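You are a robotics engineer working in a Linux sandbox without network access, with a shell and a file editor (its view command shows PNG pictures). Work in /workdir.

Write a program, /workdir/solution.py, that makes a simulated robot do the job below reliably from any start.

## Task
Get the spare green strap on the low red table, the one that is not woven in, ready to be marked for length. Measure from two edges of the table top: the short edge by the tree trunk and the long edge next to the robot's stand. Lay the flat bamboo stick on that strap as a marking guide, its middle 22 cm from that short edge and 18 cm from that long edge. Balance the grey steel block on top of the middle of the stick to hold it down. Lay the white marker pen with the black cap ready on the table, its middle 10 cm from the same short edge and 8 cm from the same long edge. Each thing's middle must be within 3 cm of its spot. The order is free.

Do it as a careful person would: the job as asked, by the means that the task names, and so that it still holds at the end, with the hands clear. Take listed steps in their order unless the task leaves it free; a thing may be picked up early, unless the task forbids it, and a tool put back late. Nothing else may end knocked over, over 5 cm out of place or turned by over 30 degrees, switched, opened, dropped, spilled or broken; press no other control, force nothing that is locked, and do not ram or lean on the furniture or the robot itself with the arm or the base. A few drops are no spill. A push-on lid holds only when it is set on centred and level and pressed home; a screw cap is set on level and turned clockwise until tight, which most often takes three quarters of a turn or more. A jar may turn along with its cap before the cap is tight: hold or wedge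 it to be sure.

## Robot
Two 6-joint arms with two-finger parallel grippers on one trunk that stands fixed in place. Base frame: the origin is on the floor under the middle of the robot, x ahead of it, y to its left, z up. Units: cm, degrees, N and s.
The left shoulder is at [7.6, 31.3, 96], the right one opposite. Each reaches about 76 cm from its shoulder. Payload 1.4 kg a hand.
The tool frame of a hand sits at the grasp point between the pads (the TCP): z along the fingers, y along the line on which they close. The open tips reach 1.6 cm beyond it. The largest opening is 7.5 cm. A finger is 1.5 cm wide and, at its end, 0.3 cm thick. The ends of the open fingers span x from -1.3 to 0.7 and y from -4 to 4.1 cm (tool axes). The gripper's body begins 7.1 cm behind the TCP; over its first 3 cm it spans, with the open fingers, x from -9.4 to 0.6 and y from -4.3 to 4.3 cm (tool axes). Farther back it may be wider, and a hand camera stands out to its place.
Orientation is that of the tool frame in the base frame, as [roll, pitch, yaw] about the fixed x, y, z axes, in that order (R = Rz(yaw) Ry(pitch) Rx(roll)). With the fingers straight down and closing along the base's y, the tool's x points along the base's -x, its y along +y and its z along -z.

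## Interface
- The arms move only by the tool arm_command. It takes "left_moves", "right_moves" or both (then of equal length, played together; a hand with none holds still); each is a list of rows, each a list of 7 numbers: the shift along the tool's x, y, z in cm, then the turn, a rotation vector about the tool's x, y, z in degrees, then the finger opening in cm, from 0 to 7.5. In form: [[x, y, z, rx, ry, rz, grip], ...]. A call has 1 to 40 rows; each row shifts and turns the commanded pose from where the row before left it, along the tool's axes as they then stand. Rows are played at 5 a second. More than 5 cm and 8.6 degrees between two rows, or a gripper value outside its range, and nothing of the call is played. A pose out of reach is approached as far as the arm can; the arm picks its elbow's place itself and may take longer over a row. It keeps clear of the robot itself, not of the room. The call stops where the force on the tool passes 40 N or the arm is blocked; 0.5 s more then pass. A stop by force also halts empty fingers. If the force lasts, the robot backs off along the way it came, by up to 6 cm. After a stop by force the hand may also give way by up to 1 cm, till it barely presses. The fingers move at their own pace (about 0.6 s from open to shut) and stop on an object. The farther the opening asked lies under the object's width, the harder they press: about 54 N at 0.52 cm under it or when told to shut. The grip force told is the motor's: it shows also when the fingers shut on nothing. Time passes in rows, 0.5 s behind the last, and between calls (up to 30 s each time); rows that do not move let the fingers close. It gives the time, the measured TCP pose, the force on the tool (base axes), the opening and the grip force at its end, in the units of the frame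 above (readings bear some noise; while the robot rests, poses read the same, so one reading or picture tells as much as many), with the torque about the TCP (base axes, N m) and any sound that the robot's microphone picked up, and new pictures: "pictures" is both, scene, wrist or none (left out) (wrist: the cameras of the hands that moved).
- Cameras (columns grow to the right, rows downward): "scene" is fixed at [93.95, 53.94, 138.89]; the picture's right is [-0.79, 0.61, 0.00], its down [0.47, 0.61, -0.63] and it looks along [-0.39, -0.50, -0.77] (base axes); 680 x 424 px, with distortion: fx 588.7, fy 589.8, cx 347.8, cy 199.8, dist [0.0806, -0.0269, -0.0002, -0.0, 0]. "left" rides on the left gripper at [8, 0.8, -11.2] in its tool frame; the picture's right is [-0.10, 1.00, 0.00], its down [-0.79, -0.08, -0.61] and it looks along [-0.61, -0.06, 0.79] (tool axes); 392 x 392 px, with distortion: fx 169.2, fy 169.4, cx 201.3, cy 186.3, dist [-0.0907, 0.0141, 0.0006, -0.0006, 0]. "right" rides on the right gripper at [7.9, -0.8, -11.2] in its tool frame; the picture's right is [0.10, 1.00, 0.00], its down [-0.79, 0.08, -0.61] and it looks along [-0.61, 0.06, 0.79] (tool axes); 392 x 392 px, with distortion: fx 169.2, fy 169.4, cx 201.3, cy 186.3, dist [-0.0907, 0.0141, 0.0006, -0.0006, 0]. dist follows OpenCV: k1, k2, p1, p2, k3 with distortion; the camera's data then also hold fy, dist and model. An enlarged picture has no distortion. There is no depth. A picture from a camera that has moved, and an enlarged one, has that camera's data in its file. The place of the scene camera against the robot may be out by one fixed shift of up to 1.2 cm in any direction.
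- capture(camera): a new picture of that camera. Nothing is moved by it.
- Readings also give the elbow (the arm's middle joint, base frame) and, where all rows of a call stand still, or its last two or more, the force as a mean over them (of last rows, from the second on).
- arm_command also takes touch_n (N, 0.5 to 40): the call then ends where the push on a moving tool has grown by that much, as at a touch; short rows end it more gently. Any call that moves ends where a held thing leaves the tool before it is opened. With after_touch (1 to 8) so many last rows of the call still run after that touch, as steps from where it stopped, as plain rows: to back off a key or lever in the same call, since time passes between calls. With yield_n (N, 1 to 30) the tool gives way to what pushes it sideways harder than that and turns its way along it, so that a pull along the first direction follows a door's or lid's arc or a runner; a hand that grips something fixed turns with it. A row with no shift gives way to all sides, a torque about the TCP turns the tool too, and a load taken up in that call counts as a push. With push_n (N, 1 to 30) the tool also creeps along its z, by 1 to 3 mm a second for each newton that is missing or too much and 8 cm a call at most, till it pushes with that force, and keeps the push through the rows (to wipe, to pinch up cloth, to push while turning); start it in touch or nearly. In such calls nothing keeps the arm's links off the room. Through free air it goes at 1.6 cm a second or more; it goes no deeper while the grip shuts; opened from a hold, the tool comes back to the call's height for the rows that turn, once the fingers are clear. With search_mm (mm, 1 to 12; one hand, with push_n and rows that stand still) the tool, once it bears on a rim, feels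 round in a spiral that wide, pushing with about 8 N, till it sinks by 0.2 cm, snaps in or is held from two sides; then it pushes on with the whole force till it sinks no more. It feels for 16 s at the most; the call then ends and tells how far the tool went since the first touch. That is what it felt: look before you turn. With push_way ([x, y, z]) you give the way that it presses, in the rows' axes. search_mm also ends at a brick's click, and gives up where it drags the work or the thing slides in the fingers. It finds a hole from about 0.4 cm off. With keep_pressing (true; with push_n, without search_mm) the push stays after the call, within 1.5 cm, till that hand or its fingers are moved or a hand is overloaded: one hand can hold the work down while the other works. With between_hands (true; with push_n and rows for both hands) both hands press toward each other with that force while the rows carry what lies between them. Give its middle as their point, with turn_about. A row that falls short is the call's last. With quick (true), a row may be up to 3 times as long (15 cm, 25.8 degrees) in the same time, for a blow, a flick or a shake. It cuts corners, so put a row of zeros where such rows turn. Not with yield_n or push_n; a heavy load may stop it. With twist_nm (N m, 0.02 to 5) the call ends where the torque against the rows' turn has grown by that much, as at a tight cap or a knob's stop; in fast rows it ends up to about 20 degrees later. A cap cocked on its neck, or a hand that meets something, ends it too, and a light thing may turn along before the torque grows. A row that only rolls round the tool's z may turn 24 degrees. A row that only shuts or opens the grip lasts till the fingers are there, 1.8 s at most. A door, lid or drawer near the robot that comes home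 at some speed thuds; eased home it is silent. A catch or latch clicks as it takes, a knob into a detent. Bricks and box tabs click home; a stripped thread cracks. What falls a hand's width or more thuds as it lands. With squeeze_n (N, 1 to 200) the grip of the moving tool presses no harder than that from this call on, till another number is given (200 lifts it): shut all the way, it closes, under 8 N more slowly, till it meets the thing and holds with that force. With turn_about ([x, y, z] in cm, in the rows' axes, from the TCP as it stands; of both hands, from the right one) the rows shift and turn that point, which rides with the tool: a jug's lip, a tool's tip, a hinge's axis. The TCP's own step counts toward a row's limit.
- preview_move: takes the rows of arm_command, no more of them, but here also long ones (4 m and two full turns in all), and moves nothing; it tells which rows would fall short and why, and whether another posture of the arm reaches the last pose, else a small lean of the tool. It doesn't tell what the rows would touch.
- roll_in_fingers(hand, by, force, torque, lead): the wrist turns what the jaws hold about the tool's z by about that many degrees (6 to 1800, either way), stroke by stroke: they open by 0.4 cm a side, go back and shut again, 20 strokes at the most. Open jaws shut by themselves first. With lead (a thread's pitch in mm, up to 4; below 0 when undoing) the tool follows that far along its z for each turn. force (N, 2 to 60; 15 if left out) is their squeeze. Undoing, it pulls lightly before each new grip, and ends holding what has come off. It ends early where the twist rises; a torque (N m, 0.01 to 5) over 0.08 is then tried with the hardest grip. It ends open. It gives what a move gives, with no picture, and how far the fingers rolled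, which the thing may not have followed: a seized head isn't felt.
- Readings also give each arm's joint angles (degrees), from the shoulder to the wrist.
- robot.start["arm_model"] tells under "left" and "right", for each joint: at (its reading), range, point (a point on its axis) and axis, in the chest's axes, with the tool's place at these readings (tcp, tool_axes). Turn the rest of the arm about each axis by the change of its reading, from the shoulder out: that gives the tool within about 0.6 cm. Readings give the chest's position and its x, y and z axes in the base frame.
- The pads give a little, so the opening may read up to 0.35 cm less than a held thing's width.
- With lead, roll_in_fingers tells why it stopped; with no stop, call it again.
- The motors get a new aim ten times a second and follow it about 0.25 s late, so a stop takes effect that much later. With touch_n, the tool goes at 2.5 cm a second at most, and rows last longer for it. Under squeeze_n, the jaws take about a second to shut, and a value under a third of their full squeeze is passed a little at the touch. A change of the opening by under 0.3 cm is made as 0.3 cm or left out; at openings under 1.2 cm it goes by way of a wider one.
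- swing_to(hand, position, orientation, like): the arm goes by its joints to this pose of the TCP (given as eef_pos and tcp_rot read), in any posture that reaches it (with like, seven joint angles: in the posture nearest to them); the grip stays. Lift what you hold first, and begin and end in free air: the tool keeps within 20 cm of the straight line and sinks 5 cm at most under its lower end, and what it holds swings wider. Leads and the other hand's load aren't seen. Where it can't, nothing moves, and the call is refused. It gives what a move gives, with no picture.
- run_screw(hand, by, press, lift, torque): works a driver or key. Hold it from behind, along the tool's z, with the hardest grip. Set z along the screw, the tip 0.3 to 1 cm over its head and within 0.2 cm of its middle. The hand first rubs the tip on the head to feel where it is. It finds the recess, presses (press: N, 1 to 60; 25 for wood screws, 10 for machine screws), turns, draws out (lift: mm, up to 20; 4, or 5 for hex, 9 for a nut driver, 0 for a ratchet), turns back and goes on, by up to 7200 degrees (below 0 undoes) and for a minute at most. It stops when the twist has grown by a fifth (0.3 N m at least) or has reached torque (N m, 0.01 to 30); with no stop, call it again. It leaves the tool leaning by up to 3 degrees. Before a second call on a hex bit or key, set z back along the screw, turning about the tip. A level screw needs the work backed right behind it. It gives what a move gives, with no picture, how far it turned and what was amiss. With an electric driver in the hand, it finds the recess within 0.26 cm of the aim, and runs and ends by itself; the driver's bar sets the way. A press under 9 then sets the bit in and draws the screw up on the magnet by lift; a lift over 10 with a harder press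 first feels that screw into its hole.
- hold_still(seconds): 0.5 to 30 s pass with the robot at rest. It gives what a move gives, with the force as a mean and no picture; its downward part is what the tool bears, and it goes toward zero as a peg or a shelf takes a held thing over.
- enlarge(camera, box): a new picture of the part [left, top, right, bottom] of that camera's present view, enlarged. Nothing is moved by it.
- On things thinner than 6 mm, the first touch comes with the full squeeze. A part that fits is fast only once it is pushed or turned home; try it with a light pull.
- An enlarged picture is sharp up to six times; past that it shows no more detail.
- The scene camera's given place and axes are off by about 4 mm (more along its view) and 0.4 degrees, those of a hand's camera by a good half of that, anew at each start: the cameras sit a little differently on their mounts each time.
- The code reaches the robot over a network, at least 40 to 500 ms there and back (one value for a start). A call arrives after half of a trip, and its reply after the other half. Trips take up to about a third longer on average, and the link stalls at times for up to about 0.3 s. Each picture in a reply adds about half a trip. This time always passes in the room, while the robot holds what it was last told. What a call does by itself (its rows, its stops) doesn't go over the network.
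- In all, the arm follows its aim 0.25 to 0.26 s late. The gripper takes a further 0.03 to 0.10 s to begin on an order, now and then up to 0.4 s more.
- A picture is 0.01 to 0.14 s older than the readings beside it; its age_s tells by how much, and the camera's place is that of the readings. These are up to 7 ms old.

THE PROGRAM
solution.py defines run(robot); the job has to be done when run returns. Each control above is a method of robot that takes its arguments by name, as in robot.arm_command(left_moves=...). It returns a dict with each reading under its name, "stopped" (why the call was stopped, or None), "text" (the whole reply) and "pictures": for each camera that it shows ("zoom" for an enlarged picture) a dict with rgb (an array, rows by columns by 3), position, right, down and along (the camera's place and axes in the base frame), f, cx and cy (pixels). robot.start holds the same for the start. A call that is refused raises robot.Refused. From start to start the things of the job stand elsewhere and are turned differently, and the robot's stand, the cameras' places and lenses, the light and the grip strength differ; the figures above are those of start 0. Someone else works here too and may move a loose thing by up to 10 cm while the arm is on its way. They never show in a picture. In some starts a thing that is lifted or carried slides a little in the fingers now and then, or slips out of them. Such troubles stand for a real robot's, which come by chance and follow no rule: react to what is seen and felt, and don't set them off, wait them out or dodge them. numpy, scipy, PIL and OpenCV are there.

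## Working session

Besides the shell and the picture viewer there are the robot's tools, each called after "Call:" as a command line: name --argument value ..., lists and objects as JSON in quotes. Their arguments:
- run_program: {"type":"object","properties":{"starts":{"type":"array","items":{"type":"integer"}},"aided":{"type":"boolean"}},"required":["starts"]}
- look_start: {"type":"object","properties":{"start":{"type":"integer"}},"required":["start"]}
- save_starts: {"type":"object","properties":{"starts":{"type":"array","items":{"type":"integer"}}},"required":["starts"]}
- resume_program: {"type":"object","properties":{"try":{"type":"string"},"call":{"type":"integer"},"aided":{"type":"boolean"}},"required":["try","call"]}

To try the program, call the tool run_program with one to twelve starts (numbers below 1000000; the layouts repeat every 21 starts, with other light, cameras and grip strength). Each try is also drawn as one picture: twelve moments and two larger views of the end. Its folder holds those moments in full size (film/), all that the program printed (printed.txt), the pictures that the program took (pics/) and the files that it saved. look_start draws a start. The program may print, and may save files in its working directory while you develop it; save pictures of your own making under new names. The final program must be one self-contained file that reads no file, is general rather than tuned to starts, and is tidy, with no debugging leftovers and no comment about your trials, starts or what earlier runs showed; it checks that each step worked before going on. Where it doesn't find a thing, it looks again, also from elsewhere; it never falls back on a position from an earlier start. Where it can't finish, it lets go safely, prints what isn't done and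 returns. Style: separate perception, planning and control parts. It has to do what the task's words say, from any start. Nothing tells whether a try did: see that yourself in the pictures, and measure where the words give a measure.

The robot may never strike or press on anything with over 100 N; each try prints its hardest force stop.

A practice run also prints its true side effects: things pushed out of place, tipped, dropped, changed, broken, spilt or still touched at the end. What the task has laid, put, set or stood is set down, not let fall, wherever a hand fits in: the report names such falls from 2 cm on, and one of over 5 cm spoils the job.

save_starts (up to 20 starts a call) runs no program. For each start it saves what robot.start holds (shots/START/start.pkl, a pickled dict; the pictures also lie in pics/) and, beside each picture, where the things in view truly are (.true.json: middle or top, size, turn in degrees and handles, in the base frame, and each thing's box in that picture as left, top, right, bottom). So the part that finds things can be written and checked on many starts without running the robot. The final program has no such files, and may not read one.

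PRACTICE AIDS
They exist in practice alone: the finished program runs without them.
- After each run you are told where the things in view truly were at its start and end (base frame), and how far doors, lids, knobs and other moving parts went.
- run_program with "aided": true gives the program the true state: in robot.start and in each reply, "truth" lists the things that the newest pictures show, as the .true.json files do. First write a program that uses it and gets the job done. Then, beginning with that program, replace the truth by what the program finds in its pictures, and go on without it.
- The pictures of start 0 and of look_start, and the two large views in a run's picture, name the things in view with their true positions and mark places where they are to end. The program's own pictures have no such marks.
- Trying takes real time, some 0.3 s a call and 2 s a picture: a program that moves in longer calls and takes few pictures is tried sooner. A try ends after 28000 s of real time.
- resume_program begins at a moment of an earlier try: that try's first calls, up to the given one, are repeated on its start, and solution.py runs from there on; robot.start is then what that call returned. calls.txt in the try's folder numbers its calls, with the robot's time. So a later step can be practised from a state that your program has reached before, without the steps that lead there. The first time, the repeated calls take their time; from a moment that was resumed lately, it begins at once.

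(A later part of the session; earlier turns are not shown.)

```bash
cd /workdir/dev; cat p3_hand.py p4_things.py
```

```text
def hand_parts(opening):
    """The two fingers and the gripper's body, each as the corners of a convex solid in the tool's frame."""
    inner = opening / 2
    fingers = [np.vstack([box_corners((-0.9, 0.4), side * np.array([inner, inner + 0.3]), (1.6,)),
                          box_corners((-5.8, -0.2), side * np.array([inner - 0.3, inner + 3.6]), (-6.6,))])
               for side in (-1, 1)]
    return fingers + [box_corners((-9.4, 0.8), (-6.5, 6.5), (-7.1, -16.0))]


def settle_view(view, landmarks, pivot, spread):
    """Correct a hand camera's pose, as read, so that the table's edges and straps fall where they are."""
    guess, red = view.pose, view.colour["red"]
    landmarks = landmarks + table_edges(view.eye)
    landmarks = landmarks[(landmarks.points - view.eye) @ guess[:3, 2] > 3.0]
    few = landmarks[::max(len(landmarks.points) // 250, 1)]
    soft = cv2.GaussianBlur(red, (0, 0), 1.5)

    def model(x):
        return landmarks, nudged(guess, x, pivot)

    def score(x):
        camera = nudged(guess, x, pivot)
        return sum(edge_contrast(view, soft, few, camera, step) for step in (0.6, 2.0)) - 0.01 * np.sum((x / spread) ** 2)

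    trials = [fit_edges(view, red, model, x, spread, (1.2, 0.9, 0.7, 0.5, 0.4), slack=0.12)
              for x in (np.zeros(6), search(score, spread))]
    x, quality = max(trials, key=lambda trial: trial[1])
    view.pose = nudged(guess, x, pivot)
    return quality


class Plan:
    """A raster over the table top, for pictures redrawn as seen from straight above."""
    CELL = 0.2
    xs, ys = (np.arange(-half, half, 0.2) for half in TOP / 2 + 4)
    xy = np.stack(np.meshgrid(xs, ys, indexing="ij"), axis=-1)

    @classmethod
    def draw(cls, view, names, z):
        """The named colour classes at level z, and how well the view shows each cell."""
        points = at_height(cls.xy, z)
        pixels = view.project(points).astype(np.float32)
        ray = view.eye - points
        weight = view.shows(pixels) * view.focal[0] * ray[..., 2] / np.sum(ray ** 2, axis=-1)
        return [cv2.remap(view.colour[name], pixels, None, cv2.INTER_LINEAR) for name in names], weight.astype(np.float32) ** 2

    @classmethod
    def merge(cls, views, names, z):
        drawn = [cls.draw(view, names, z) for view in views]
        total = sum(weight for _, weight in drawn)
        return [sum(layers[k] * weight for layers, weight in drawn) / (total + 1e-6) for k in range(len(names))], total > 1.0

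    @classmethod
    def at(cls, layer, xy):
        return sample(layer, (np.asarray(xy)[..., ::-1] - [cls.ys[0], cls.xs[0]]) / cls.CELL)


def strap_edges(views, things):
    """The straps' edges on the table top, as landmarks for the hand cameras."""
    (red,), seen = Plan.merge(views, ["red"], 0.1)
    red = cv2.GaussianBlur(red, (0, 0), 1.0)
    rise = np.stack(np.gradient(red, Plan.CELL), axis=-1)
    steep = np.linalg.norm(rise, axis=-1)
    usable = ndimage.binary_erosion(seen, iterations=4) & (inside_table(Plan.xy) > 1.5)
    for thing in things:
        usable &= thing.distance(Plan.xy) > 1.0 + SIZE[thing.name][2]
    cells = np.argwhere(usable & (np.abs(red - 0.5) < 0.15) & (steep > 0.7))
    cells = tuple(cells[np.unique(cells // 4, axis=0, return_index=True)[1]].T)
    outward = -rise[cells] / steep[cells][:, None]
    return Edges.level(at_height(Plan.xy[cells] + outward * ((red[cells] - 0.5) / steep[cells])[:, None], 0.1), outward)


# How each thing looks from above: (colour class, from, to along its length).
LOOKS = {"stick": [("yellow", -9.0, 9.0)], "block": [("grey", -6.0, 6.0)],
         "pen": [("white", -5.7, 1.8), ("black", 2.3, 6.6)]}
LEAST_MATCH = 0.42


def match_thing(views, name, foot=0.0):
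    """The place on the table that looks most like the thing, and how much so (1 at best)."""
    length, width, height = SIZE[name]
    parts = LOOKS[name]
    layers, seen = Plan.merge(views, [part[0] for part in parts], foot + (height if name == "block" else 0.7 * height))
    layers = [layer[::2, ::2] * seen[::2, ::2] for layer in layers]
    seen, xy = seen[::2, ::2].astype(np.float32), Plan.xy[::2, ::2]
    steps = np.arange(-28, 29) * 2 * Plan.CELL
    window = np.stack(np.meshgrid(steps, steps, indexing="ij"), axis=-1)

    def mean(layer, region, least):
        kernel = (region / region.sum()).astype(np.float32)
        total, shown = (cv2.filter2D(image, -1, kernel, borderType=cv2.BORDER_CONSTANT) for image in (layer, seen))
        return total / np.maximum(shown, least)

    best = (-1.0, None)
    for yaw in np.arange(0, 360 if name == "pen" else 180, 5.0):
        shape = Thing(name, np.zeros(2), yaw)
        along, outside = shape.local(window)[..., 0], shape.distance(window)
        body, ring = ramp(outside, 0.0, -0.4), ramp(np.abs(outside - 1.0), 0.7, 0.3)
        scores = [mean(layer, body * (along >= start) * (along <= end), 0.3 if name == "stick" else 0.6)
                  - 0.8 * mean(layer, ring * (along > start - 1.6) * (along < end + 1.6), 0.3)
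                  for layer, (_, start, end) in zip(layers, parts)]
        score = np.where(inside_table(xy) > 0, (np.min(scores, axis=0) + np.mean(scores, axis=0)) / 2, -1)
        cell = np.unravel_index(np.argmax(score), score.shape)
        if score[cell] > best[0]:
            best = (float(score[cell]), Thing(name, xy[cell], yaw, foot))
    return best[1], best[0]


def thing_edges(thing, eye):
    """The edges of a thing that stand out when seen from a point, in the thing's own frame."""
    length, width, height = SIZE[thing.name]
    eye = apply(np.linalg.inv(thing.frame), eye)
    points, outward = [], []
    for side in (-1, 1):
        facing = side * eye[1] > width / 2
        y, z = side * width / 2, 0.0 if facing and thing.name == "stick" else height
        if thing.name == "pen":
            toward = np.arctan2(eye[1], eye[2] - height / 2)
            y, z = side * np.cos(toward) * width / 2, (1 - side * np.sin(toward)) * height / 2
        for x in np.linspace(-1, 1, 24) * (length / 2 - (2.0 if thing.name == "stick" else 0.5)):
            points.append([x, y, z])
            outward.append([0, side])
        facing = side * eye[0] > length / 2
        z = height if not facing or thing.name == "block" else 0.0
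        for y in np.linspace(-1, 1, 8) * (1.5 if thing.name == "block" else 0.3):
            points.append([side * length / 2, y, z])
            outward.append([side, 0])
    return Edges.level(points, np.array(outward, float))


def fit_thing(view, thing):
    """The thing's place made exact from its edges, and the share of them that fit."""
    colour = view.colour
    field = {"stick": colour["yellow"], "block": 0.6 * colour["grey"] + 0.4 * colour["white"],
             "pen": np.maximum(colour["grey"], colour["black"])}[thing.name]
    edges = thing_edges(thing, view.eye)

    def shifted(x):
        return replace(thing, xy=thing.xy + x[:2], yaw=thing.yaw + x[2])

    x, quality = fit_edges(view, field, lambda x: (edges.moved(shifted(x).frame), view.pose), np.zeros(3),
                           np.array([1.5, 1.5, 6.0]), (1.0, 0.8, 0.6, 0.4, 0.3), slack=0.08)
    return shifted(x), quality
```

```bash
cd /workdir/dev; cat p5_plan.py p6_arm.py exp2.py
```

```text
# ------------------------------------------------------------------ planning
#
# A stance is a pose of the tool as (x, y, z, heading, tilt, lean): fingers down and closing across
# the heading, then tilted toward the heading, then leaned to its left.

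YAW_AXIS = {"left": np.array([6.0, 30.0]), "right": np.array([6.0, -30.0])}
SHOULDER = np.array([2.0, 96.0])                # out from the yaw axis, and its height
ARM_LENGTH, WRIST_LINK, ROLL_RANGE = 51.6, 7.4, 108.0
WRIST_IN_TOOL = np.array([-4.4, 0.0, -16.63])
FINGERS_DOWN = np.diag([-1.0, 1.0, -1.0])
UP = np.array([0, 0, 1.0, 0, 0, 0])

TIP_HEIGHT = {"stick": 0.0, "block": 0.6, "pen": 0.2}       # of the fingertips over a thing's foot
OPENING = {"stick": 5.0, "block": 7.0, "pen": 4.6}
OFFSETS = {"stick": np.arange(-6.0, 6.1, 1.5), "block": np.array([-1.5, 0.0, 1.5]), "pen": np.arange(-4.5, 4.6, 1.5)}
OFFSET_COST = {"stick": 0.025, "block": 0.8, "pen": 0.06}
LEANS = {"stick": (0.0,), "block": (0.0, -8.0, 8.0), "pen": (0.0, -7.0, 7.0, -14.0, 14.0)}
TILTS = np.arange(0.0, 41.0, 5.0)
RELAY_COST = 4.0


def stance_turns(stances):
    angles = stances[..., [3, 5, 4]] * [1, 1, -1]
    turns = Rotation.from_euler("ZXY", angles.reshape(-1, 3), degrees=True).as_matrix()
    return turns.reshape(stances.shape[:-1] + (3, 3)) @ FINGERS_DOWN


def stance_pose(stance):
    return pose(stance_turns(stance), stance[:3])


def pose_stance(tool):
    heading, lean, tilt = Rotation.from_matrix(tool[:3, :3] @ FINGERS_DOWN).as_euler("ZXY", degrees=True)
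    return np.r_[tool[:3, 3], heading, -tilt, lean]


def spare_reach(table, hand, stances):
    """The cm left till the arm is stretched; below 0 also where the wrist cannot roll so far."""
    axes = table[:3, :3] @ stance_turns(stances)
    wrist = apply(table, stances[..., :3]) + axes @ WRIST_IN_TOOL
    out = wrist[..., :2] - YAW_AXIS[hand]
    radius = np.linalg.norm(out, axis=-1)
    outward, upward = np.einsum("...i,...ij->...j", out / radius[..., None], axes[..., :2, :]), axes[..., 2, :]
    pitch = np.arctan2(outward[..., 2], -upward[..., 2])
    span = np.hypot(radius - WRIST_LINK * np.sin(pitch) - SHOULDER[0], wrist[..., 2] + WRIST_LINK * np.cos(pitch) - SHOULDER[1])
    hinge = outward * np.cos(pitch)[..., None] + upward * np.sin(pitch)[..., None]
    roll = np.degrees(np.arctan2(hinge[..., 1], -hinge[..., 0]))
    return np.where(np.abs(roll) < ROLL_RANGE, ARM_LENGTH - span, -1.0)


def grip_stances(name, xy, foot, heading, offset, tilt, lean):
    """The stances that pinch a thing at an offset along the heading from its middle (all broadcast)."""
    heading, offset, tilt, lean = np.broadcast_arrays(heading, offset, tilt, lean)
    h, t, l = np.radians([heading, tilt, lean])
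    ahead, left = offset - 0.7 * np.sin(t), -0.7 * np.sin(l)
    z = foot + TIP_HEIGHT[name] + 1.6 * np.cos(t) + 0.5 * np.sin(t) + np.abs(np.sin(l)) * SIZE[name][1] / 2
    parts = (xy[..., 0] + ahead * np.cos(h) - left * np.sin(h), xy[..., 1] + ahead * np.sin(h) + left * np.cos(h), z)
    return np.stack(np.broadcast_arrays(*parts, wrap(heading), tilt, lean), axis=-1)


@dataclass(frozen=True)
class Grip:
    heading: float
    offset: float
    tilt: float
    lean: float

    def stance(self, thing):
        """The stance for this grip on the thing, turned with it if it lies a little differently."""
        heading = self.heading + wrap(thing.yaw - self.heading, 180)
        return grip_stances(thing.name, thing.xy, thing.foot, heading, self.offset, self.tilt, self.lean)


@dataclass(frozen=True)
class Move:
    """One hand takes a thing with one grip and sets it down, as goal, with the same offset and tilt."""
    hand: str
    thing: Thing
    take: Grip
    goal: Thing
    give: Grip
    cost: float


class Planner:
    """Chooses hands, grips and places, from the table's frame and what lies on it."""

    def __init__(self, table, straps):
        self.table = table
        self.straps = straps

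    def grip_costs(self, hand, places, obstacles, leans):
        """Over (place, offset, tilt): the cost of the best grip, with its heading and lean."""
        name = places[0].name
        xy = np.array([place.xy for place in places]).reshape(-1, 1, 1, 1, 1, 2)
        foot, yaw = (np.array([getattr(place, key) for place in places]).reshape(-1, 1, 1, 1, 1) for key in ("foot", "yaw"))
        stances = grip_stances(name, xy, foot, yaw + np.array([[0.0], [180.0]]), OFFSETS[name][:, None, None, None],
                               TILTS[:, None, None], np.array(leans))
        spare = spare_reach(self.table, hand, stances)
        cost = np.where(spare > 0.3, 0.25 * np.maximum(4.0 - spare, 0) ** 2, np.inf) + 0.012 * stances[..., 5] ** 2
        ahead = np.moveaxis(direction(stances[..., 3]), 0, -1)
        for side in (-1, 1):
            for out in (SIZE[name][1] / 2 + 0.5, OPENING[name] / 2):
                finger = stances[..., :2] + side * out * ahead[..., ::-1] * [-1, 1]
                cost = cost + 0.3 * Plan.at(self.straps, finger)
                for other in obstacles:
                    cost = cost + 1.5 * np.maximum(1.8 - other.distance(finger), 0) ** 2
        behind = stances[..., :2] - 12 * ahead
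        cost = cost + 0.05 * np.maximum(np.abs(behind[..., 1]) - TOP[1] / 2, 0)
        for other in obstacles:
            cost = cost + 0.3 * np.maximum(stances[..., 4] - 30, 0) * (other.distance(behind) < 4) * (other.top > 1.5)
        cost = cost.reshape(cost.shape[:3] + (-1,))
        choice = np.argmin(cost, axis=-1)[..., None]
        chosen = np.take_along_axis(stances.reshape(cost.shape + (6,)), choice[..., None], axis=-2)[..., 0, :]
        return cost.min(axis=-1), chosen[..., 3], chosen[..., 5]

    @staticmethod
    def style_costs(name):
        return OFFSET_COST[name] * OFFSETS[name][:, None] ** 2 + 0.002 * (TILTS - 20) ** 2

    def best_move(self, thing, goals, goal_costs, obstacles):
        """The cheapest single move of the thing to one of the goals, or None."""
        moves = []
        for hand in HANDS:
            take, take_heading, lean = self.grip_costs(hand, [thing], obstacles, LEANS[thing.name])
            give, give_heading, _ = self.grip_costs(hand, goals, obstacles, (0.0,))
            cost = take + give + self.style_costs(thing.name) + np.asarray(goal_costs)[:, None, None]
            k, i, j = np.unravel_index(np.argmin(cost), cost.shape)
            if np.isfinite(cost[k, i, j]):
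                offset, tilt = OFFSETS[thing.name][i], TILTS[j]
                moves.append(Move(hand, thing, Grip(take_heading[0, i, j], offset, tilt, lean[0, i, j]),
                                  goals[k], Grip(give_heading[k, i, j], offset, tilt, 0.0), cost[k, i, j]))
        return min(moves, key=lambda move: move.cost, default=None)

    def onward_costs(self, places, goals, goal_costs, obstacles):
        """For each place, the cost of the cheapest single move from there to one of the goals."""
        costs = []
        for hand in HANDS:
            take = self.grip_costs(hand, places, obstacles, (0.0,))[0]
            give = self.grip_costs(hand, goals, obstacles, (0.0,))[0] + np.asarray(goal_costs)[:, None, None]
            costs.append((take + give.min(axis=0) + self.style_costs(places[0].name)).min(axis=(1, 2)))
        return np.min(costs, axis=0)

    def free_places(self, thing, obstacles):
        """Places to rest a thing for a while, well inside the edges and clear of the rest, with their costs."""
        places, costs = [], []
        for x in np.arange(-16.0, 8.0, 2.0):
            for y in np.arange(-26.0, 27.0, 2.0):
                for yaw in np.arange(-75.0, 91.0, 15.0):
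                    place = Thing(thing.name, np.array([x, y]), yaw)
                    rim = place.rim()
                    edge = inside_table(rim).min()
                    gap = min([other.distance(rim).min() for other in obstacles], default=9.0)
                    if edge > 1.5 and gap > 2.0:
                        places.append(place)
                        costs.append(5 * Plan.at(self.straps, rim).mean() + 0.4 * max(4 - edge, 0) + 0.5 * max(4.5 - gap, 0)
                                     + 0.02 * np.linalg.norm(place.xy - thing.xy))
        best = np.argsort(costs)[:700]
        return [places[k] for k in best], np.array(costs)[best]

    def relay(self, thing, goals, goal_costs, obstacles, keep_clear=()):
        """A move to a resting place from which the thing can go on well to one of the goals."""
        places, costs = self.free_places(thing, [*obstacles, *keep_clear])
        if not places:
            return None
        onward = np.minimum(self.onward_costs(places, goals, goal_costs, obstacles), 30.0)
        return self.best_move(thing, places, costs + onward + RELAY_COST, obstacles)

    def bring(self, thing, goals, goal_costs, obstacles, keep_clear=()):
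        """The first move of the cheaper way to a goal: straight there, or by a resting place."""
        direct = self.best_move(thing, goals, goal_costs, obstacles)
        if direct is not None and direct.cost < RELAY_COST + min(goal_costs):
            return direct
        moves = [direct, self.relay(thing, goals, goal_costs, obstacles, keep_clear)]
        return min((move for move in moves if move), key=lambda move: move.cost, default=None)


def carry_route(move, obstacles):
    """Stances that take a thing to its goal round, or else over, what lies between; the height to clear."""
    start, end = move.take.stance(move.thing), move.give.stance(move.goal)
    aside = np.r_[direction(bearing(end - start) + 90), 0, 0, 0, 0]
    routes = []
    for swerve in (0.0, -3.0, 3.0, -6.0, 6.0, -9.0, 9.0):
        for early, late in ((0.35, 0.65), (1.0, 1.0), (0.0, 0.0)):
            route = np.array([start + np.r_[[way] * 3, [turned] * 3] * (end - start) + swerve * aside * (0 < way < 1)
                              for way, turned in ((0, 0), (0.35, early), (0.65, late), (1, 1))])
            height, edge = 0.0, 4.0
            for stance in np.vstack([np.linspace(a, b, 5) for a, b in zip(route, route[1:])]):
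                carried = Thing(move.thing.name, stance[:2] - move.take.offset * direction(stance[3]), stance[3])
                height = max([height] + [other.top for other in obstacles if other.distance(carried.rim()).min() < 1.5])
                edge = min(edge, inside_table(carried.xy))
            routes.append((max(height, 1.0) - 0.7 * edge + 0.03 * abs(swerve) + 0.05 * (early == late), route, height))
    return sorted(routes, key=lambda entry: entry[0])


def on_the_way(thing, goal):
    """The places that a thing sweeps over on the straight way to its goal."""
    return [Thing(thing.name, thing.xy + share * (goal.xy - thing.xy), thing.yaw + share * wrap(goal.yaw - thing.yaw, 180))
            for share in (0.25, 0.5, 0.75, 1.0)]


def stick_done(stick, slack=1.5):
    return np.linalg.norm(stick.xy - STICK_SPOT) < slack


def block_done(block, stick):
    along, across = np.abs(stick.local(block.xy))
    return block.foot > 0.4 and along < 1.6 and across < 0.7


def pen_done(pen, slack=1.5):
    return np.linalg.norm(pen.xy - PEN_SPOT) < slack


def next_move(planner, things, guide):
    """The next move that the job needs, or None where none is possible.  guide is where the stick is to lie."""
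    stick, block, pen = things["stick"], things["block"], things["pen"]
    pen_goals = [Thing("pen", PEN_SPOT, yaw) for yaw in np.arange(0.0, 180.0, 10.0)]
    pen_costs = np.array([0.6 * max(4.0 - inside_table(goal.rim()).min(), 0) for goal in pen_goals])
    laid = stick if stick_done(stick) else guide
    block_goals = [Thing("block", laid.xy, laid.yaw, laid.top)]
    if not stick_done(stick):
        if block.gap(laid) < 2.5 or block.gap(stick) < 0.5:
            return planner.relay(block, block_goals, [0.0], [stick, pen], keep_clear=on_the_way(stick, laid))
        if pen.gap(laid) < 2.5 or pen.gap(stick) < 0.3:
            return planner.relay(pen, pen_goals, pen_costs, [stick, block], keep_clear=[laid])
        return planner.bring(stick, [laid], [0.0], [block, pen])
    if not block_done(block, stick):
        if pen.gap(block_goals[0]) < 2.0:
            return planner.relay(pen, pen_goals, pen_costs, [stick, block], keep_clear=block_goals)
        return planner.bring(block, block_goals, [0.0], [pen], keep_clear=[stick])
    return planner.bring(pen, pen_goals, pen_costs, [stick, block])


# ------------------------------------------------------------------ control

class Interrupted(Exception):
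    """A step did not go as planned; the table has to be looked at anew."""


def trace(*words):
    pass


def read_pose(reply, hand):
    return pose(Rotation.from_euler("xyz", reply[hand + "_tcp_rot"], degrees=True).as_matrix(), reply[hand + "_eef_pos"])


class Arm:
    """One arm, steered in true stances over the table.

    aim is what the motors are told; the reading trails it; error is the truth less the reading,
    as last seen by the hand's camera."""

    def __init__(self, robot, hand, table):
        self.robot, self.hand, self.table = robot, hand, table
        self.reply = robot.start
        self.mount = np.linalg.inv(read_pose(robot.start, hand)) @ camera_pose(robot.start["pictures"][hand])
        self.aim = self.reading
        self.error = np.zeros(6)
        self.opening = 7.5
        self.seen = False

    @property
    def reading(self):
        return pose_stance(np.linalg.inv(self.table) @ read_pose(self.reply, self.hand))

    @property
    def stance(self):
        return self.reading + self.error

    @property
    def width(self):
        return self.reply[self.hand + "_grip_width"]

    def send(self, aims, opening=None, speed=3.0, rest=0, **options):
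        """Lead the aim through these stances, starting and ending gently; speed is in cm a row."""
        opening = self.opening if opening is None else opening
        knots = np.array([self.aim, *aims])
        legs = np.diff(knots, axis=0)
        length = np.r_[0, np.cumsum(np.maximum(np.linalg.norm(legs[:, :3], axis=1) / speed,
                                               np.abs(legs[:, 3:]).sum(axis=1) / min(2.4 * speed, 7.5)) + 1e-6)]
        count = int(np.ceil(length[-1])) + (2 if length[-1] > 1 else 0)
        pace = np.cumsum(np.minimum(np.minimum(np.arange(1, count + 1), np.arange(count, 0, -1)), 2))
        stances = np.array([np.interp(np.r_[0, pace] * length[-1] / pace[-1], length, part) for part in knots.T]).T
        rows = []
        for before, after in zip(stances, stances[1:]):
            step = np.linalg.inv(stance_pose(before)) @ stance_pose(after)
            rows.append([*step[:3, 3].tolist(), *turn_vector(step[:3, :3]).tolist(), float(opening)])
        rows += [[0.0] * 6 + [float(opening)]] * rest
        self.aim, self.opening = knots[-1], opening
        for first in range(0, len(rows), 40):
            self.reply = self.robot.arm_command(**{self.hand + "_moves": rows[first:first + 40]}, **options)
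            short = any("out of reach" in key for key in self.reply)
            trace("send", self.hand, self.aim, "lag", self.reading - self.aim, "w", self.width, "F", self.reply[self.hand + "_ft_force"], self.reply["stopped"], short)
            if self.reply["stopped"] or short:
                self.aim = self.reading
                return False
        return True

    def go(self, *stances, opening=None, speed=3.0, sag=0.0):
        """Travel through true stances, as near as the soft joints come unaided."""
        return self.send([stance - self.error + sag * UP for stance in stances], opening, speed)

    def shift(self, change, opening=None, speed=1.5, **options):
        return self.send([self.aim + change], opening, speed, **options)

    def settle(self, stance, across=0.25, other=0.45, tries=4):
        """Lead the aim past the joints' friction and sag till the tool is at the stance."""
        for _ in range(tries):
            miss = stance - self.stance
            ahead = direction(stance[3])
            if (abs(miss[:2] @ [-ahead[1], ahead[0]]) < across and max(abs(miss[:2] @ ahead), abs(miss[2])) < other
                    and np.abs(miss[3:]).max() < 1.5):
                return True
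            if not self.shift(miss):
                return False
        return True

    def grip(self, opening, rest=4, **options):
        self.send([self.aim], opening, rest=rest, **options)
        return self.width

    def look(self, landmarks, hidden=()):
        """A view from the hand's camera with its pose corrected, which also renews the error; None if it can't be."""
        picture = self.robot.capture(camera=self.hand)["pictures"][self.hand]
        view = View(picture)
        read = pose_stance(np.linalg.inv(self.table) @ view.pose @ np.linalg.inv(self.mount))
        tool = stance_pose(read + self.error)
        view.pose = tool @ self.mount
        for part in [*hand_parts(self.width), *hidden]:
            view.hide(apply(tool, part))
        spread = np.array([0.8, 0.8, 0.6, 2.0, 2.0, 2.0] if self.seen else [1.3, 1.3, 1.3, 3.5, 3.5, 3.5])
        quality = settle_view(view, landmarks, tool[:3, 3], spread)
        error = pose_stance(view.pose @ np.linalg.inv(self.mount)) - read
        trace("look", self.hand, "q %.2f" % quality, "error", error, "at", read + error)
        if quality < 0.45:
            return None
        self.error, self.seen = error, True
        self.view = view
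        return view

import pickle, builtins
np.set_printoptions(precision=2,suppress=True,linewidth=200)
_f=open('out.txt','w')
def trace(*a): builtins.print(*a,file=_f,flush=True)
NAMES={'stick':'bamboo packing stick','block':'steel weight','pen':'marker pen'}
def run(robot):
    table,q=find_table(robot.start['pictures']['scene'])
    T={t['name']:t for t in robot.start['truth']}; tt=T['red table top']; F=pose(turn([0,0,tt['yaw']-90]),tt['top'])
    def truth(tag):
        r=robot.capture(camera='scene'); o=[]
        for t in r['truth']:
            for k,n in NAMES.items():
                if t['name']==n: o.append(f"{k} {apply(np.linalg.inv(F),t['centre'])} {t['yaw']+2} tilt {t['tilt']}")
            if 'spare' in t['name']: o.append(f"spare {t['corners']}")
        trace('TRUTH',tag,*o)
    arms={h:Arm(robot,h,table) for h in HANDS}; L,R=arms['left'],arms['right']
    none=Edges(*[np.zeros((0,3))]*3)
    L.go(np.array([-15,19,23,0,10,0.])); R.go(np.array([-15,-15,23,0,10,0.]))
    views=[a.look(none) for a in (L,R)]
    things={n:match_thing(views,n)[0] for n in SIZE}; marks=strap_edges(views,things.values()); trace(things); truth('start')
    def park(a): a.go(a.stance+5*UP,np.r_[apply(np.linalg.inv(table),[30,35 if a.hand=='left' else -35,78]),0,10,0],opening=7.5)
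    def pick(a,name,g):
        t=things[name]; s=g.stance(t)
        a.go(s+9*UP,s+4.5*UP,opening=7.5)
        v=a.look(marks); t,q=fit_thing(v,match_thing([v],name)[0]); trace('seen',t,q); s=g.stance(t)
        a.go(s+2.5*UP,opening=OPENING[name]); a.settle(s+2.5*UP)
        v=a.look(marks); t,q=fit_thing(v,t); trace('seen',t,q); s=g.stance(t)
        a.shift(s-a.stance-(0.4*UP if name=='stick' else 0)); trace('miss',s-a.stance)
        trace('width',a.grip(0.0),a.reply['text'][-300:].replace('\n','; ') if 0 else ''); a.look(marks)
        a.shift(3*UP); a.settle(s+3*UP); a.look(marks); truth('lifted')
        return s
    def put(a,g,goal,s0):
        s=g.stance(goal); a.shift(s-s0,speed=2); a.settle(s+3*UP); a.look(marks); a.settle(s+3*UP,across=0.1)
        a.shift(-2*UP); a.look(marks); a.settle(s+1*UP,across=0.1); truth('over')
        a.shift(-UP*(2.2 if goal.name=='block' else 1.0),speed=0.7); trace('miss',s-a.stance); truth('down')
        a.grip(OPENING[goal.name]); a.shift(5*UP); a.look(marks); truth('put'); things[goal.name]=goal
    park(R)
    s=pick(L,'stick',Grip(0,-6,35,0)); put(L,Grip(21,-6,35,0),Thing('stick',STICK_SPOT,21.,0.1),s); park(L)
    s=pick(R,'block',Grip(90,0,30,0)); put(R,Grip(21,0,30,0),Thing('block',STICK_SPOT,21.,0.8),s)
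    R.go(R.stance+5*UP); truth('end'); R.look(marks)
    robot.enlarge(camera='scene',box=[250,100,500,300])
    s=pick(R,'pen',Grip(-88,0,25,0)); R.shift(2*UP); put(R,Grip(60,0,25,0),Thing('pen',PEN_SPOT,60.,0.),s+2*UP); park(R)
```

```bash
cd /workdir/runs/007_start2; ls; cat out.txt | cut -c1-220 | head -150
```

```text
calls.txt
film
film.png
out.txt
pics
printed.txt
solution.py
send left [-15.  19.  23.   0.  10.   0.] lag [ 0.16 -0.03  0.32 -0.    0.2  -0.39] w 7.51 F [3.3, -0.2, -0.2] None False
send right [-15. -15.  23.   0.  10.   0.] lag [-0.13  0.04 -0.1  -0.18 -0.3  -0.3 ] w 7.51 F [3.3, 0.4, -0.5] None False
look left q 0.89 error [ 0.17 -0.42  0.28  2.1   0.46 -0.01] at [-14.67  18.55  23.58   2.09  10.66  -0.4 ]
look right q 0.95 error [ 0.31  0.14 -0.21 -3.64  1.57  1.79] at [-14.84 -14.85  22.64  -3.89  11.29   1.53]
{'stick': Thing(name='stick', xy=array([-2.8, 23.7]), yaw=np.float64(0.0), foot=0.0), 'block': Thing(name='block', xy=array([-16.4,  25.3]), yaw=np.float64(90.0), foot=0.0), 'pen': Thing(name='pen', xy=array([-12.8, -18.
TRUTH start stick [-2.64 24.12  0.3 ] -178.0 tilt 0 block [-16.31  25.75   1.2 ] 92.0 tilt 0 pen [-11.97 -18.33   1.  ] 92.0 tilt 1 spare [[24.5, -11.7, 52.4], [24.7, -13.2, 52.4], [74.0, 3.3, 52.3], [73.4, 4.6, 52.3]]
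send right [-25.18 -20.64  26.21   3.64   8.43  -1.79] lag [-0.09  0.06 -0.11 -0.04 -0.53 -0.19] w 7.51 F [3.8, 0.6, -1.8] None False
send left [-9.37 24.12  5.82 -2.1  34.54  0.01] lag [-0.06 -0.19  0.36 -0.04 -0.34 -0.01] w 7.51 F [-2.6, 0.4, 2.9] None False
look left q 0.73 error [-0.25 -0.02  0.42  1.39 -0.15 -0.95] at [-9.69 23.89  6.6  -0.82 34.13 -0.98]
seen Thing(name='stick', xy=array([-2.71, 24.13]), yaw=np.float64(2.0604130840716146), foot=0.0) 1.0
send left [-8.86 23.92  3.68  0.67 35.15  0.95] lag [ 0.3  -0.11  0.4  -0.15  0.05 -0.46] w 5.0 F [-4.2, 3.4, 5.7] None False
look left q 0.71 error [-0.2   0.19  0.36  1.51 -0.09 -0.96] at [-8.77 23.96  4.5   1.94 35.22 -0.51]
seen Thing(name='stick', xy=array([-2.79, 24.1 ]), yaw=np.float64(1.942764798260505), foot=0.0) 1.0
send left [-9.29 23.79  0.44  0.59 35.03  1.42] lag [ 0.47 -0.15  1.33 -0.25  0.18 -0.2 ] w 5.0 F [-5.8, 3.5, 11.5] None False
miss [-0.17  0.05 -0.54  0.1  -0.12 -0.26]
send left [-9.29 23.79  0.44  0.59 35.03  1.42] lag [ 0.9  -0.41  1.4  -0.42  0.48 -0.44] w 2.0 F [0.0, 0.0, 0.7] stopped in row 1 (left hand): the force on the tool passed its limit at 40 N (the readings are from after 
width 2.0 
look left q 0.58 error [-0.5  -0.01  0.23  1.5   0.12 -0.9 ] at [-8.91 23.37  2.15  1.67 35.64  0.04]
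send left [-8.39 23.39  4.85  0.17 35.51  0.98] lag [-0.42  0.34 -0.76  0.13 -0.79  0.5 ] w 2.0 F [2.7, -1.7, -6.7] None False
look left q 0.72 error [-0.37  0.09  0.28  1.42 -0.13 -0.94] at [-9.2  23.77  4.44  1.58 34.55  0.54]
TRUTH lifted stick [-3.04 24.01  2.5 ] -177.0 tilt 1 block [-16.31  25.75   1.2 ] 92.0 tilt 0 pen [-11.97 -18.33   1.  ] 92.0 tilt 1 spare [[24.5, -11.7, 52.4], [24.8, -13.2, 52.4], [74.1, 3.2, 52.3], [73.4, 4.6, 52.3]]
send left [-9.18  6.71  4.95 19.22 35.51  0.98] lag [ 0.21  0.03  0.58 -0.28 -0.21 -0.73] w 2.0 F [-3.2, 4.0, 5.3] None True
send left [-9.61  7.12  4.42 19.58 35.13  0.94] lag [-0.52  0.61 -0.93 -0.24 -0.3   1.03] w 2.0 F [2.7, -2.5, -3.5] None False
send left [-9.08  6.5   5.35 19.81 35.43 -0.09] lag [-0.25  0.33 -0.28  0.19 -0.13  0.41] w 2.0 F [-1.4, 2.2, 3.2] None False
send left [-9.36  6.79  4.71 19.39 35.25  0.53] lag [-0.26  0.27 -0.18  0.27 -0.15  0.45] w 2.0 F [-1.9, 1.6, 3.0] None False
look left q 0.64 error [ 0.53  0.19 -0.39  2.12 -0.17 -0.27] at [-9.04  7.25  4.23 21.77 35.06  0.59]
send left [-10.25   6.75   5.27  18.6   35.32  -0.18] lag [-0.86  1.1  -1.74  0.23 -0.7   2.16] w 2.0 F [5.6, -8.1, -7.2] None False
send left [-9.65  5.91  6.83 18.65 35.87 -1.89] lag [-0.72  1.   -1.68  0.28 -0.47  1.97] w 2.0 F [-0.9, 1.6, 0.2] None False
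send left [-9.79  6.02  6.78 18.6  35.64 -1.7 ] lag [-0.67  0.9  -1.56  0.29 -0.24  1.86] w 2.0 F [3.8, -4.5, -4.0] None False
send left [-9.84  6.12  6.65 18.59 35.42 -1.59] lag [-0.47  0.66 -1.01  0.29 -0.12  1.75] w 2.0 F [5.5, -6.4, -5.5] None False
send left [-9.84  6.12  4.65 18.59 35.42 -1.59] lag [-0.2   0.34 -0.32  0.27  0.18  1.02] w 2.0 F [-3.5, 4.2, 2.9] None False
look left q 0.60 error [ 0.57  0.27 -0.28  1.91 -0.11 -0.5 ] at [-9.49  6.76  4.12 20.8  35.54 -1.07]
send left [-10.34   6.59   3.29  18.82  34.92  -0.53] lag [-0.16  0.29 -0.19  0.16  0.28  0.69] w 2.0 F [-4.2, 4.0, 3.3] None False
TRUTH over stick [-4.73  9.34  1.2 ] -158.0 tilt 1 block [-16.31  25.75   1.2 ] 92.0 tilt 0 pen [-11.97 -18.33   1.  ] 92.0 tilt 1 spare [[24.5, -11.7, 52.4], [24.8, -13.2, 52.4], [74.1, 3.2, 52.3], [73.4, 4.6, 52.3]]
send left [-10.34   6.59   2.29  18.82  34.92  -0.53] lag [-0.01  0.15  0.07  0.12  0.48  0.2 ] w 2.0 F [-1.9, 2.1, 2.4] None False
miss [-0.2   0.2  -0.39  0.15 -0.29  0.82]
TRUTH down stick [-4.52  9.05  0.5 ] -158.0 tilt 1 block [-16.31  25.75   1.2 ] 92.0 tilt 0 pen [-11.97 -18.33   1.  ] 92.0 tilt 1 spare [[24.6, -11.9, 52.4], [24.9, -13.4, 52.4], [74.1, 3.3, 52.3], [73.5, 4.6, 52.3]]
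send left [-10.34   6.59   2.29  18.82  34.92  -0.53] lag [-0.01  0.15  0.11  0.17  0.38  0.28] w 5.0 F [-1.3, 0.4, 2.7] None False
send left [-10.34   6.59   7.29  18.82  34.92  -0.53] lag [-0.68  0.83 -1.47  0.16 -0.21  1.84] w 5.0 F [4.8, -6.1, -4.6] None False
look left q 0.65 error [ 0.41 -0.21 -0.47  4.03  0.34 -0.16] at [-10.65   7.25   5.38  23.01  35.05   1.19]
TRUTH put stick [-4.74  9.54  0.4 ] -163.0 tilt 0 block [-16.31  25.75   1.2 ] 92.0 tilt 0 pen [-11.97 -18.33   1.  ] 92.0 tilt 1 spare [[24.0, -9.2, 52.4], [24.1, -10.7, 52.4], [74.5, 2.0, 52.3], [74.0, 3.4, 52.3]]
send left [-27.56  49.68  26.48  -4.03   9.66   0.16] lag [-0.73 -0.15 -0.22 -0.1  -1.05  1.12] w 7.51 F [0.0, -0.5, -3.1] None False
send right [-16.71  24.81   6.94  93.64  28.43  -1.79] lag [-0.1  -0.26  0.05 -0.67 -0.62  0.47] w 7.51 F [-5.0, -6.4, 5.4] None False
look right q 0.86 error [-0.33 -0.21 -0.38 -3.4   0.88  2.32] at [-17.17  24.41   6.62  89.51  28.83   1.03]
seen Thing(name='block', xy=array([-15.8 ,  25.88]), yaw=np.float64(80.02115533222891), foot=0.0) 0.3228149712085724
send right [-15.54  25.74   5.12  83.42  29.12  -2.32] lag [-0.07 -0.05  0.09  0.24 -0.3   0.48] w 6.99 F [-6.7, -8.4, 7.2] None False
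look right q 0.89 error [-0.28 -0.18 -0.39 -3.25  0.97  2.4 ] at [-15.91  25.59   4.82  80.22  29.89   0.72]
seen Thing(name='block', xy=array([-16.31,  25.87]), yaw=np.float64(83.5437641510604), foot=0.0) 0.41620153188705444
send right [-15.99  25.75   2.53  86.56  29.33  -2.88] lag [ 0.03 -0.1   0.2  -0.69 -0.3   0.35] w 6.99 F [-0.6, -0.6, 1.1] None False
miss [-0.1   0.05 -0.11  0.93 -0.    0.13]
send right [-15.99  25.75   2.53  86.56  29.33  -2.88] lag [-0.17 -0.01  0.15  0.01 -0.4   0.52] w 4.0 F [-3.6, -5.4, 5.0] None False
width 4.0 
look right q 0.87 error [-0.35 -0.17 -0.31 -3.27  1.09  2.45] at [-16.56  25.61   2.37  83.27  30.14   0.2 ]
send right [-15.99  25.75   5.53  86.56  29.33  -2.88] lag [-1.12 -1.23 -2.62  0.02 -1.62  1.38] w 4.0 F [4.4, 4.7, -9.7] None False
send right [-14.88  26.92   8.16  86.79  30.53  -3.83] lag [-2.74 -3.32 -4.72 -0.18 -5.83  3.92] w 4.0 F [5.2, 5.7, -16.6] None False
send right [-13.25  29.01  10.26  86.99  34.73  -6.36] lag [-3.35 -4.47 -5.84 -0.35 -8.83  5.28] w 4.0 F [-1.8, -0.9, -11.4] None False
send right [-12.65  30.16  11.38  87.16  37.73  -7.73] lag [-3.46 -4.73 -6.32 -0.23 -9.51  5.79] w 4.0 F [0.2, 1.4, -12.4] None False
send right [-12.53  30.42  11.87  87.05  38.42  -8.23] lag [-3.43 -4.57 -6.31 -0.03 -9.59  5.78] w 4.0 F [8.0, 9.2, -18.8] None False
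look right q 0.80 error [-0.58 -0.45 -0.5  -3.3   0.65  2.64] at [-16.51  25.36   5.02  83.63  29.57   0.32]
TRUTH lifted stick [-4.74  9.54  0.4 ] -163.0 tilt 0 block [-15.91  25.86   3.8 ] 84.0 tilt 1 pen [-11.97 -18.33   1.  ] 92.0 tilt 1 spare [[24.0, -9.2, 52.4], [24.1, -10.7, 52.4], [74.5, 2.0, 52.3], [74.0, 3.4, 52.3]]
send right [-0.51 14.27 12.67 24.51 38.42 -8.23] lag [ -4.57  -2.5   -5.32   2.7  -10.16  -0.5 ] w 4.0 F [-4.6, -3.2, -6.9] None False
send right [ 0.82 12.33 11.85 21.61 39.52 -2.14] lag [-4.25 -2.21 -4.63  0.98 -9.86 -1.34] w 4.0 F [3.3, 2.1, -10.0] None False
send right [ 0.5  12.03 11.16 23.32 39.21 -1.31] lag [-4.12 -2.12 -4.23  0.48 -9.78 -1.13] w 4.0 F [1.1, 0.6, -7.0] None False
look right q 0.58 error [-0.04 -0.68 -0.35 -1.47  0.89  3.16] at [-3.67  9.26  6.59 22.29 30.34  0.79]
send right [-0.17 12.18 10.61 21.99 38.89 -2.02] lag [-3.93 -2.55 -4.16  0.75 -9.34 -1.02] w 4.0 F [2.7, 0.8, -8.4] None False
send right [-0.35 12.61 10.54 21.72 38.45 -2.13] lag [-4.18 -2.63 -4.33  1.15 -9.4  -1.1 ] w 4.0 F [-4.1, -2.5, -4.5] None False
send right [-0.35 12.61  8.54 21.72 38.45 -2.13] lag [-4.49 -2.81 -4.41  1.13 -9.9  -1.21] w 4.0 F [-5.6, -4.0, -3.6] None False
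look right q 0.58 error [-0.27 -0.89 -0.16 -0.54  0.4   3.14] at [-5.11  8.94  3.98 22.3  28.96 -0.16]
send right [ 0.43 13.08  8.6  20.41 39.5  -1.93] lag [-4.36 -2.71 -4.4   1.13 -9.75 -1.28] w 4.0 F [-5.7, -3.6, -4.4] None False
TRUTH over stick [-4.74  9.54  0.4 ] -163.0 tilt 0 block [-2.65 10.01  2.4 ] 19.0 tilt 1 pen [-11.97 -18.33   1.  ] 92.0 tilt 1 spare [[24.0, -9.2, 52.4], [24.1, -10.7, 52.4], [74.5, 2.0, 52.3], [74.0, 3.4, 52.3]]
send right [ 0.43 13.08  6.4  20.41 39.5  -1.93] lag [-3.15 -1.94 -2.69  0.98 -7.96 -0.97] w 4.0 F [-5.4, -3.2, 1.1] None False
miss [-1.34 -0.87 -0.52  0.15 -1.94 -0.24]
TRUTH down stick [-3.56 10.38  0.4 ] -163.0 tilt 0 block [-1.38 10.86  2.  ] 19.0 tilt 0 pen [-11.87 -18.33   1.  ] 92.0 tilt 1 spare [[24.8, -9.0, 52.4], [25.0, -10.5, 52.4], [75.3, 2.6, 52.3], [74.8, 4.1, 52.3]]
send right [ 0.43 13.08  6.4  20.41 39.5  -1.93] lag [-0.91 -0.63 -1.36  0.33 -2.37 -0.22] w 6.99 F [-0.3, -1.2, 0.6] None False
send right [ 0.43 13.08 11.4  20.41 39.5  -1.93] lag [-0.19 -0.24 -1.2   0.26 -0.78  0.06] w 6.99 F [5.4, 3.1, -4.5] None False
look right q 0.64 error [-0.64 -1.03 -0.08 -0.39  1.7   3.61] at [-0.42 11.84 10.09 20.29 40.44  1.78]
TRUTH put stick [-3.56 10.38  0.4 ] -163.0 tilt 1 block [-1.38 10.86  2.  ] 19.0 tilt 2 pen [-11.87 -18.33   1.  ] 92.0 tilt 1 spare [[24.8, -9.0, 52.4], [25.0, -10.5, 52.4], [75.3, 2.6, 52.3], [74.8, 4.0, 52.3]]
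send right [ 0.24 12.84 15.21 20.67 38.72 -1.87] lag [-0.09 -0.24 -1.17 -0.05 -0.4  -0.09] w 6.99 F [3.6, 1.9, -4.2] None False
TRUTH end stick [-3.56 10.38  0.4 ] -163.0 tilt 1 block [-1.38 10.86  2.  ] 19.0 tilt 2 pen [-11.87 -18.33   1.  ] 92.0 tilt 1 spare [[24.8, -9.0, 52.4], [25.0, -10.5, 52.4], [75.3, 2.6, 52.3], [74.8, 4.0, 52.3]]
look right q 0.64 error [-0.82 -1.13 -0.11 -0.28  2.3   3.71] at [-1.1  11.32 13.66 20.42 39.55  1.56]
send right [-11.98 -16.87   6.48 -89.72  22.7   -3.71] lag [-0.32 -0.    0.16  0.38  0.37 -0.8 ] w 7.47 F [-3.7, 0.1, 2.8] None False
look right q 0.78 error [ 0.96 -0.76  0.14 -3.59 -0.71  2.1 ] at [-11.43 -17.67   6.75 -92.99  22.46  -2.47]
seen Thing(name='pen', xy=array([-12.3 , -18.51]), yaw=np.float64(91.4167585571759), foot=0.0) 0.828125
send right [-13.26 -17.45   4.23 -85.    25.71  -2.1 ] lag [ 0.18 -0.09  0.18 -0.33  0.    0.03] w 4.59 F [-0.1, -0.2, 3.4] None False
look right q 0.77 error [ 1.28 -0.71  0.36 -4.49 -0.69  1.51] at [-11.84 -18.28   4.76 -89.85  25.08  -0.62]
seen Thing(name='pen', xy=array([-11.98, -18.37]), yaw=np.float64(90.87828198598757), foot=0.0) 0.8842326402664185
send right [-13.45 -17.28   1.32 -84.3   25.69  -1.54] lag [-0.14 -0.19  0.4  -0.32  0.03 -0.72] w 4.59 F [-4.3, -2.1, 7.4] None False
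miss [ 0.32  0.1  -0.22 -0.02 -0.03  0.74]
send right [-13.45 -17.28   1.32 -84.3   25.69  -1.54] lag [ 0.3  -0.16  0.45 -0.17  0.12  0.01] w 1.55 F [-1.3, 0.0, 4.6] None False
width 1.55 
look right q 0.76 error [ 1.18 -0.85  0.28 -3.9  -1.37  1.92] at [-12.04 -18.33   2.01 -88.42  24.56   0.35]
send right [-13.45 -17.28   4.32 -84.3   25.69  -1.54] lag [-0.53 -0.25 -0.61 -0.22  0.13 -0.71] w 1.55 F [1.8, 0.6, -4.1] None False
send right [-12.64 -16.98   5.2  -85.01  26.24  -1.21] lag [-0.98 -0.2  -0.77 -0.04 -0.31 -1.49] w 1.55 F [-1.2, -0.4, -2.8] None False
send right [-12.18 -17.02   5.36 -85.19  26.69  -0.43] lag [-1.01 -0.15 -0.75  0.19 -0.37 -1.72] w 1.55 F [-0.7, -0.9, -2.7] None False
look right q 0.76 error [ 1.12 -0.94  0.22 -3.73 -0.95  1.74] at [-12.13 -18.14   4.79 -88.78  25.48  -0.47]
TRUTH lifted stick [-3.57 10.48  0.4 ] -163.0 tilt 1 block [-1.38 10.86  2.  ] 19.0 tilt 1 pen [-12.18 -18.04   3.7 ] 91.0 tilt 5 spare [[24.8, -9.0, 52.4], [25.0, -10.5, 52.4], [75.3, 2.6, 52.3], [74.8, 4.0, 52.3]]
send right [-12.18 -17.02   7.36 -85.19  26.69  -0.43] lag [-0.52 -0.06 -0.73  0.1  -0.28 -1.09] w 1.55 F [1.4, -0.5, -3.9] None False
send right [-14.35  22.3    5.36  63.93  26.69  -0.43] lag [ 0.12 -0.06  0.23 -0.75 -0.09  0.26] w 1.55 F [-1.7, -1.9, 2.3] None False
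send right [-15.39  22.25   4.41  64.48  26.04  -1.99] lag [ 0.21  0.22  0.38 -0.28 -0.03  0.83] w 1.55 F [0.7, 0.7, 2.5] None False
look right q 0.76 error [ 0.16 -0.29  0.1  -2.82 -0.46  2.16] at [-15.03  22.23   4.9   61.38  25.67   1.11]
send right [-14.52  21.32   4.38  63.1   25.49  -2.98] lag [-0.24  0.48  0.26  0.22  0.03  1.  ] w 1.55 F [-1.3, 0.0, 0.6] None False
send right [-14.07  21.05   4.5   62.6   25.43  -3.16] lag [-0.23  0.32  0.14  0.25 -0.01  0.81] w 1.55 F [1.4, 1.8, -0.3] None False
send right [-14.07  21.05   2.5   62.6   25.43  -3.16] lag [-0.47  0.01  0.04  0.26 -0.62  0.98] w 1.55 F [-3.6, -1.8, 3.0] None False
look right q 0.61 error [-0.01 -0.19  0.11 -2.51 -0.31  2.35] at [-14.56  20.96   2.66  60.31  24.6    0.22]
send right [-13.67  21.42   2.7   62.24  25.92  -3.33] lag [-0.34  0.2   0.04  0.41 -0.2   0.8 ] w 1.55 F [-3.2, -3.8, 3.3] None False
TRUTH over stick [-3.67 10.58  0.4 ] -163.0 tilt 1 block [-1.49 11.05  2.  ] 19.0 tilt 1 pen [-13.95  21.13   1.8 ] -120.0 tilt 5 spare [[24.8, -9.0, 52.4], [25.0, -10.5, 52.4], [75.3, 2.6, 52.3], [74.8, 4.0, 52.3]]
send right [-13.67  21.42   1.7   62.24  25.92  -3.33] lag [-0.26  0.22  0.24  0.41 -0.2   0.8 ] w 1.55 F [-6.3, -5.7, 6.9] None False
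miss [-0.21 -0.21 -0.2  -0.15 -0.42  0.17]
TRUTH down stick [-3.67 10.68  0.4 ] -163.0 tilt 1 block [-1.49 11.05  2.  ] 19.0 tilt 1 pen [-13.95  21.13   1.  ] -120.0 tilt 5 spare [[24.8, -9.0, 52.4], [25.0, -10.5, 52.4], [75.3, 2.6, 52.3], [74.8, 4.0, 52.3]]
send right [-13.67  21.42   1.7   62.24  25.92  -3.33] lag [-0.19  0.32  0.26  0.17 -0.29  0.71] w 4.55 F [-3.6, -3.5, 3.3] None False
send right [-13.67  21.42   6.7   62.24  25.92  -3.33] lag [-0.55 -0.1  -0.97  0.28 -0.8   0.88] w 4.55 F [3.7, 2.7, -3.9] None False
look right q 0.60 error [ 0.16 -0.74  0.49 -0.73 -1.29  2.39] at [-14.08  20.63   6.18  61.75  23.93   0.02]
TRUTH put stick [-3.67 10.68  0.4 ] -163.0 tilt 0 block [-1.49 11.05  2.  ] 19.0 tilt 0 pen [-13.95  21.23   0.9 ] -120.0 tilt 0 spare [[24.8, -9.0, 52.4], [25.0, -10.5, 52.4], [75.3, 2.6, 52.3], [74.8, 4.0, 52.3]]
send right [-25.03 -19.75  25.52   0.73  11.29  -2.39] lag [-0.2   0.06 -0.12  0.16 -1.08 -0.27] w 7.44 F [2.2, 1.6, -2.9] None False
```

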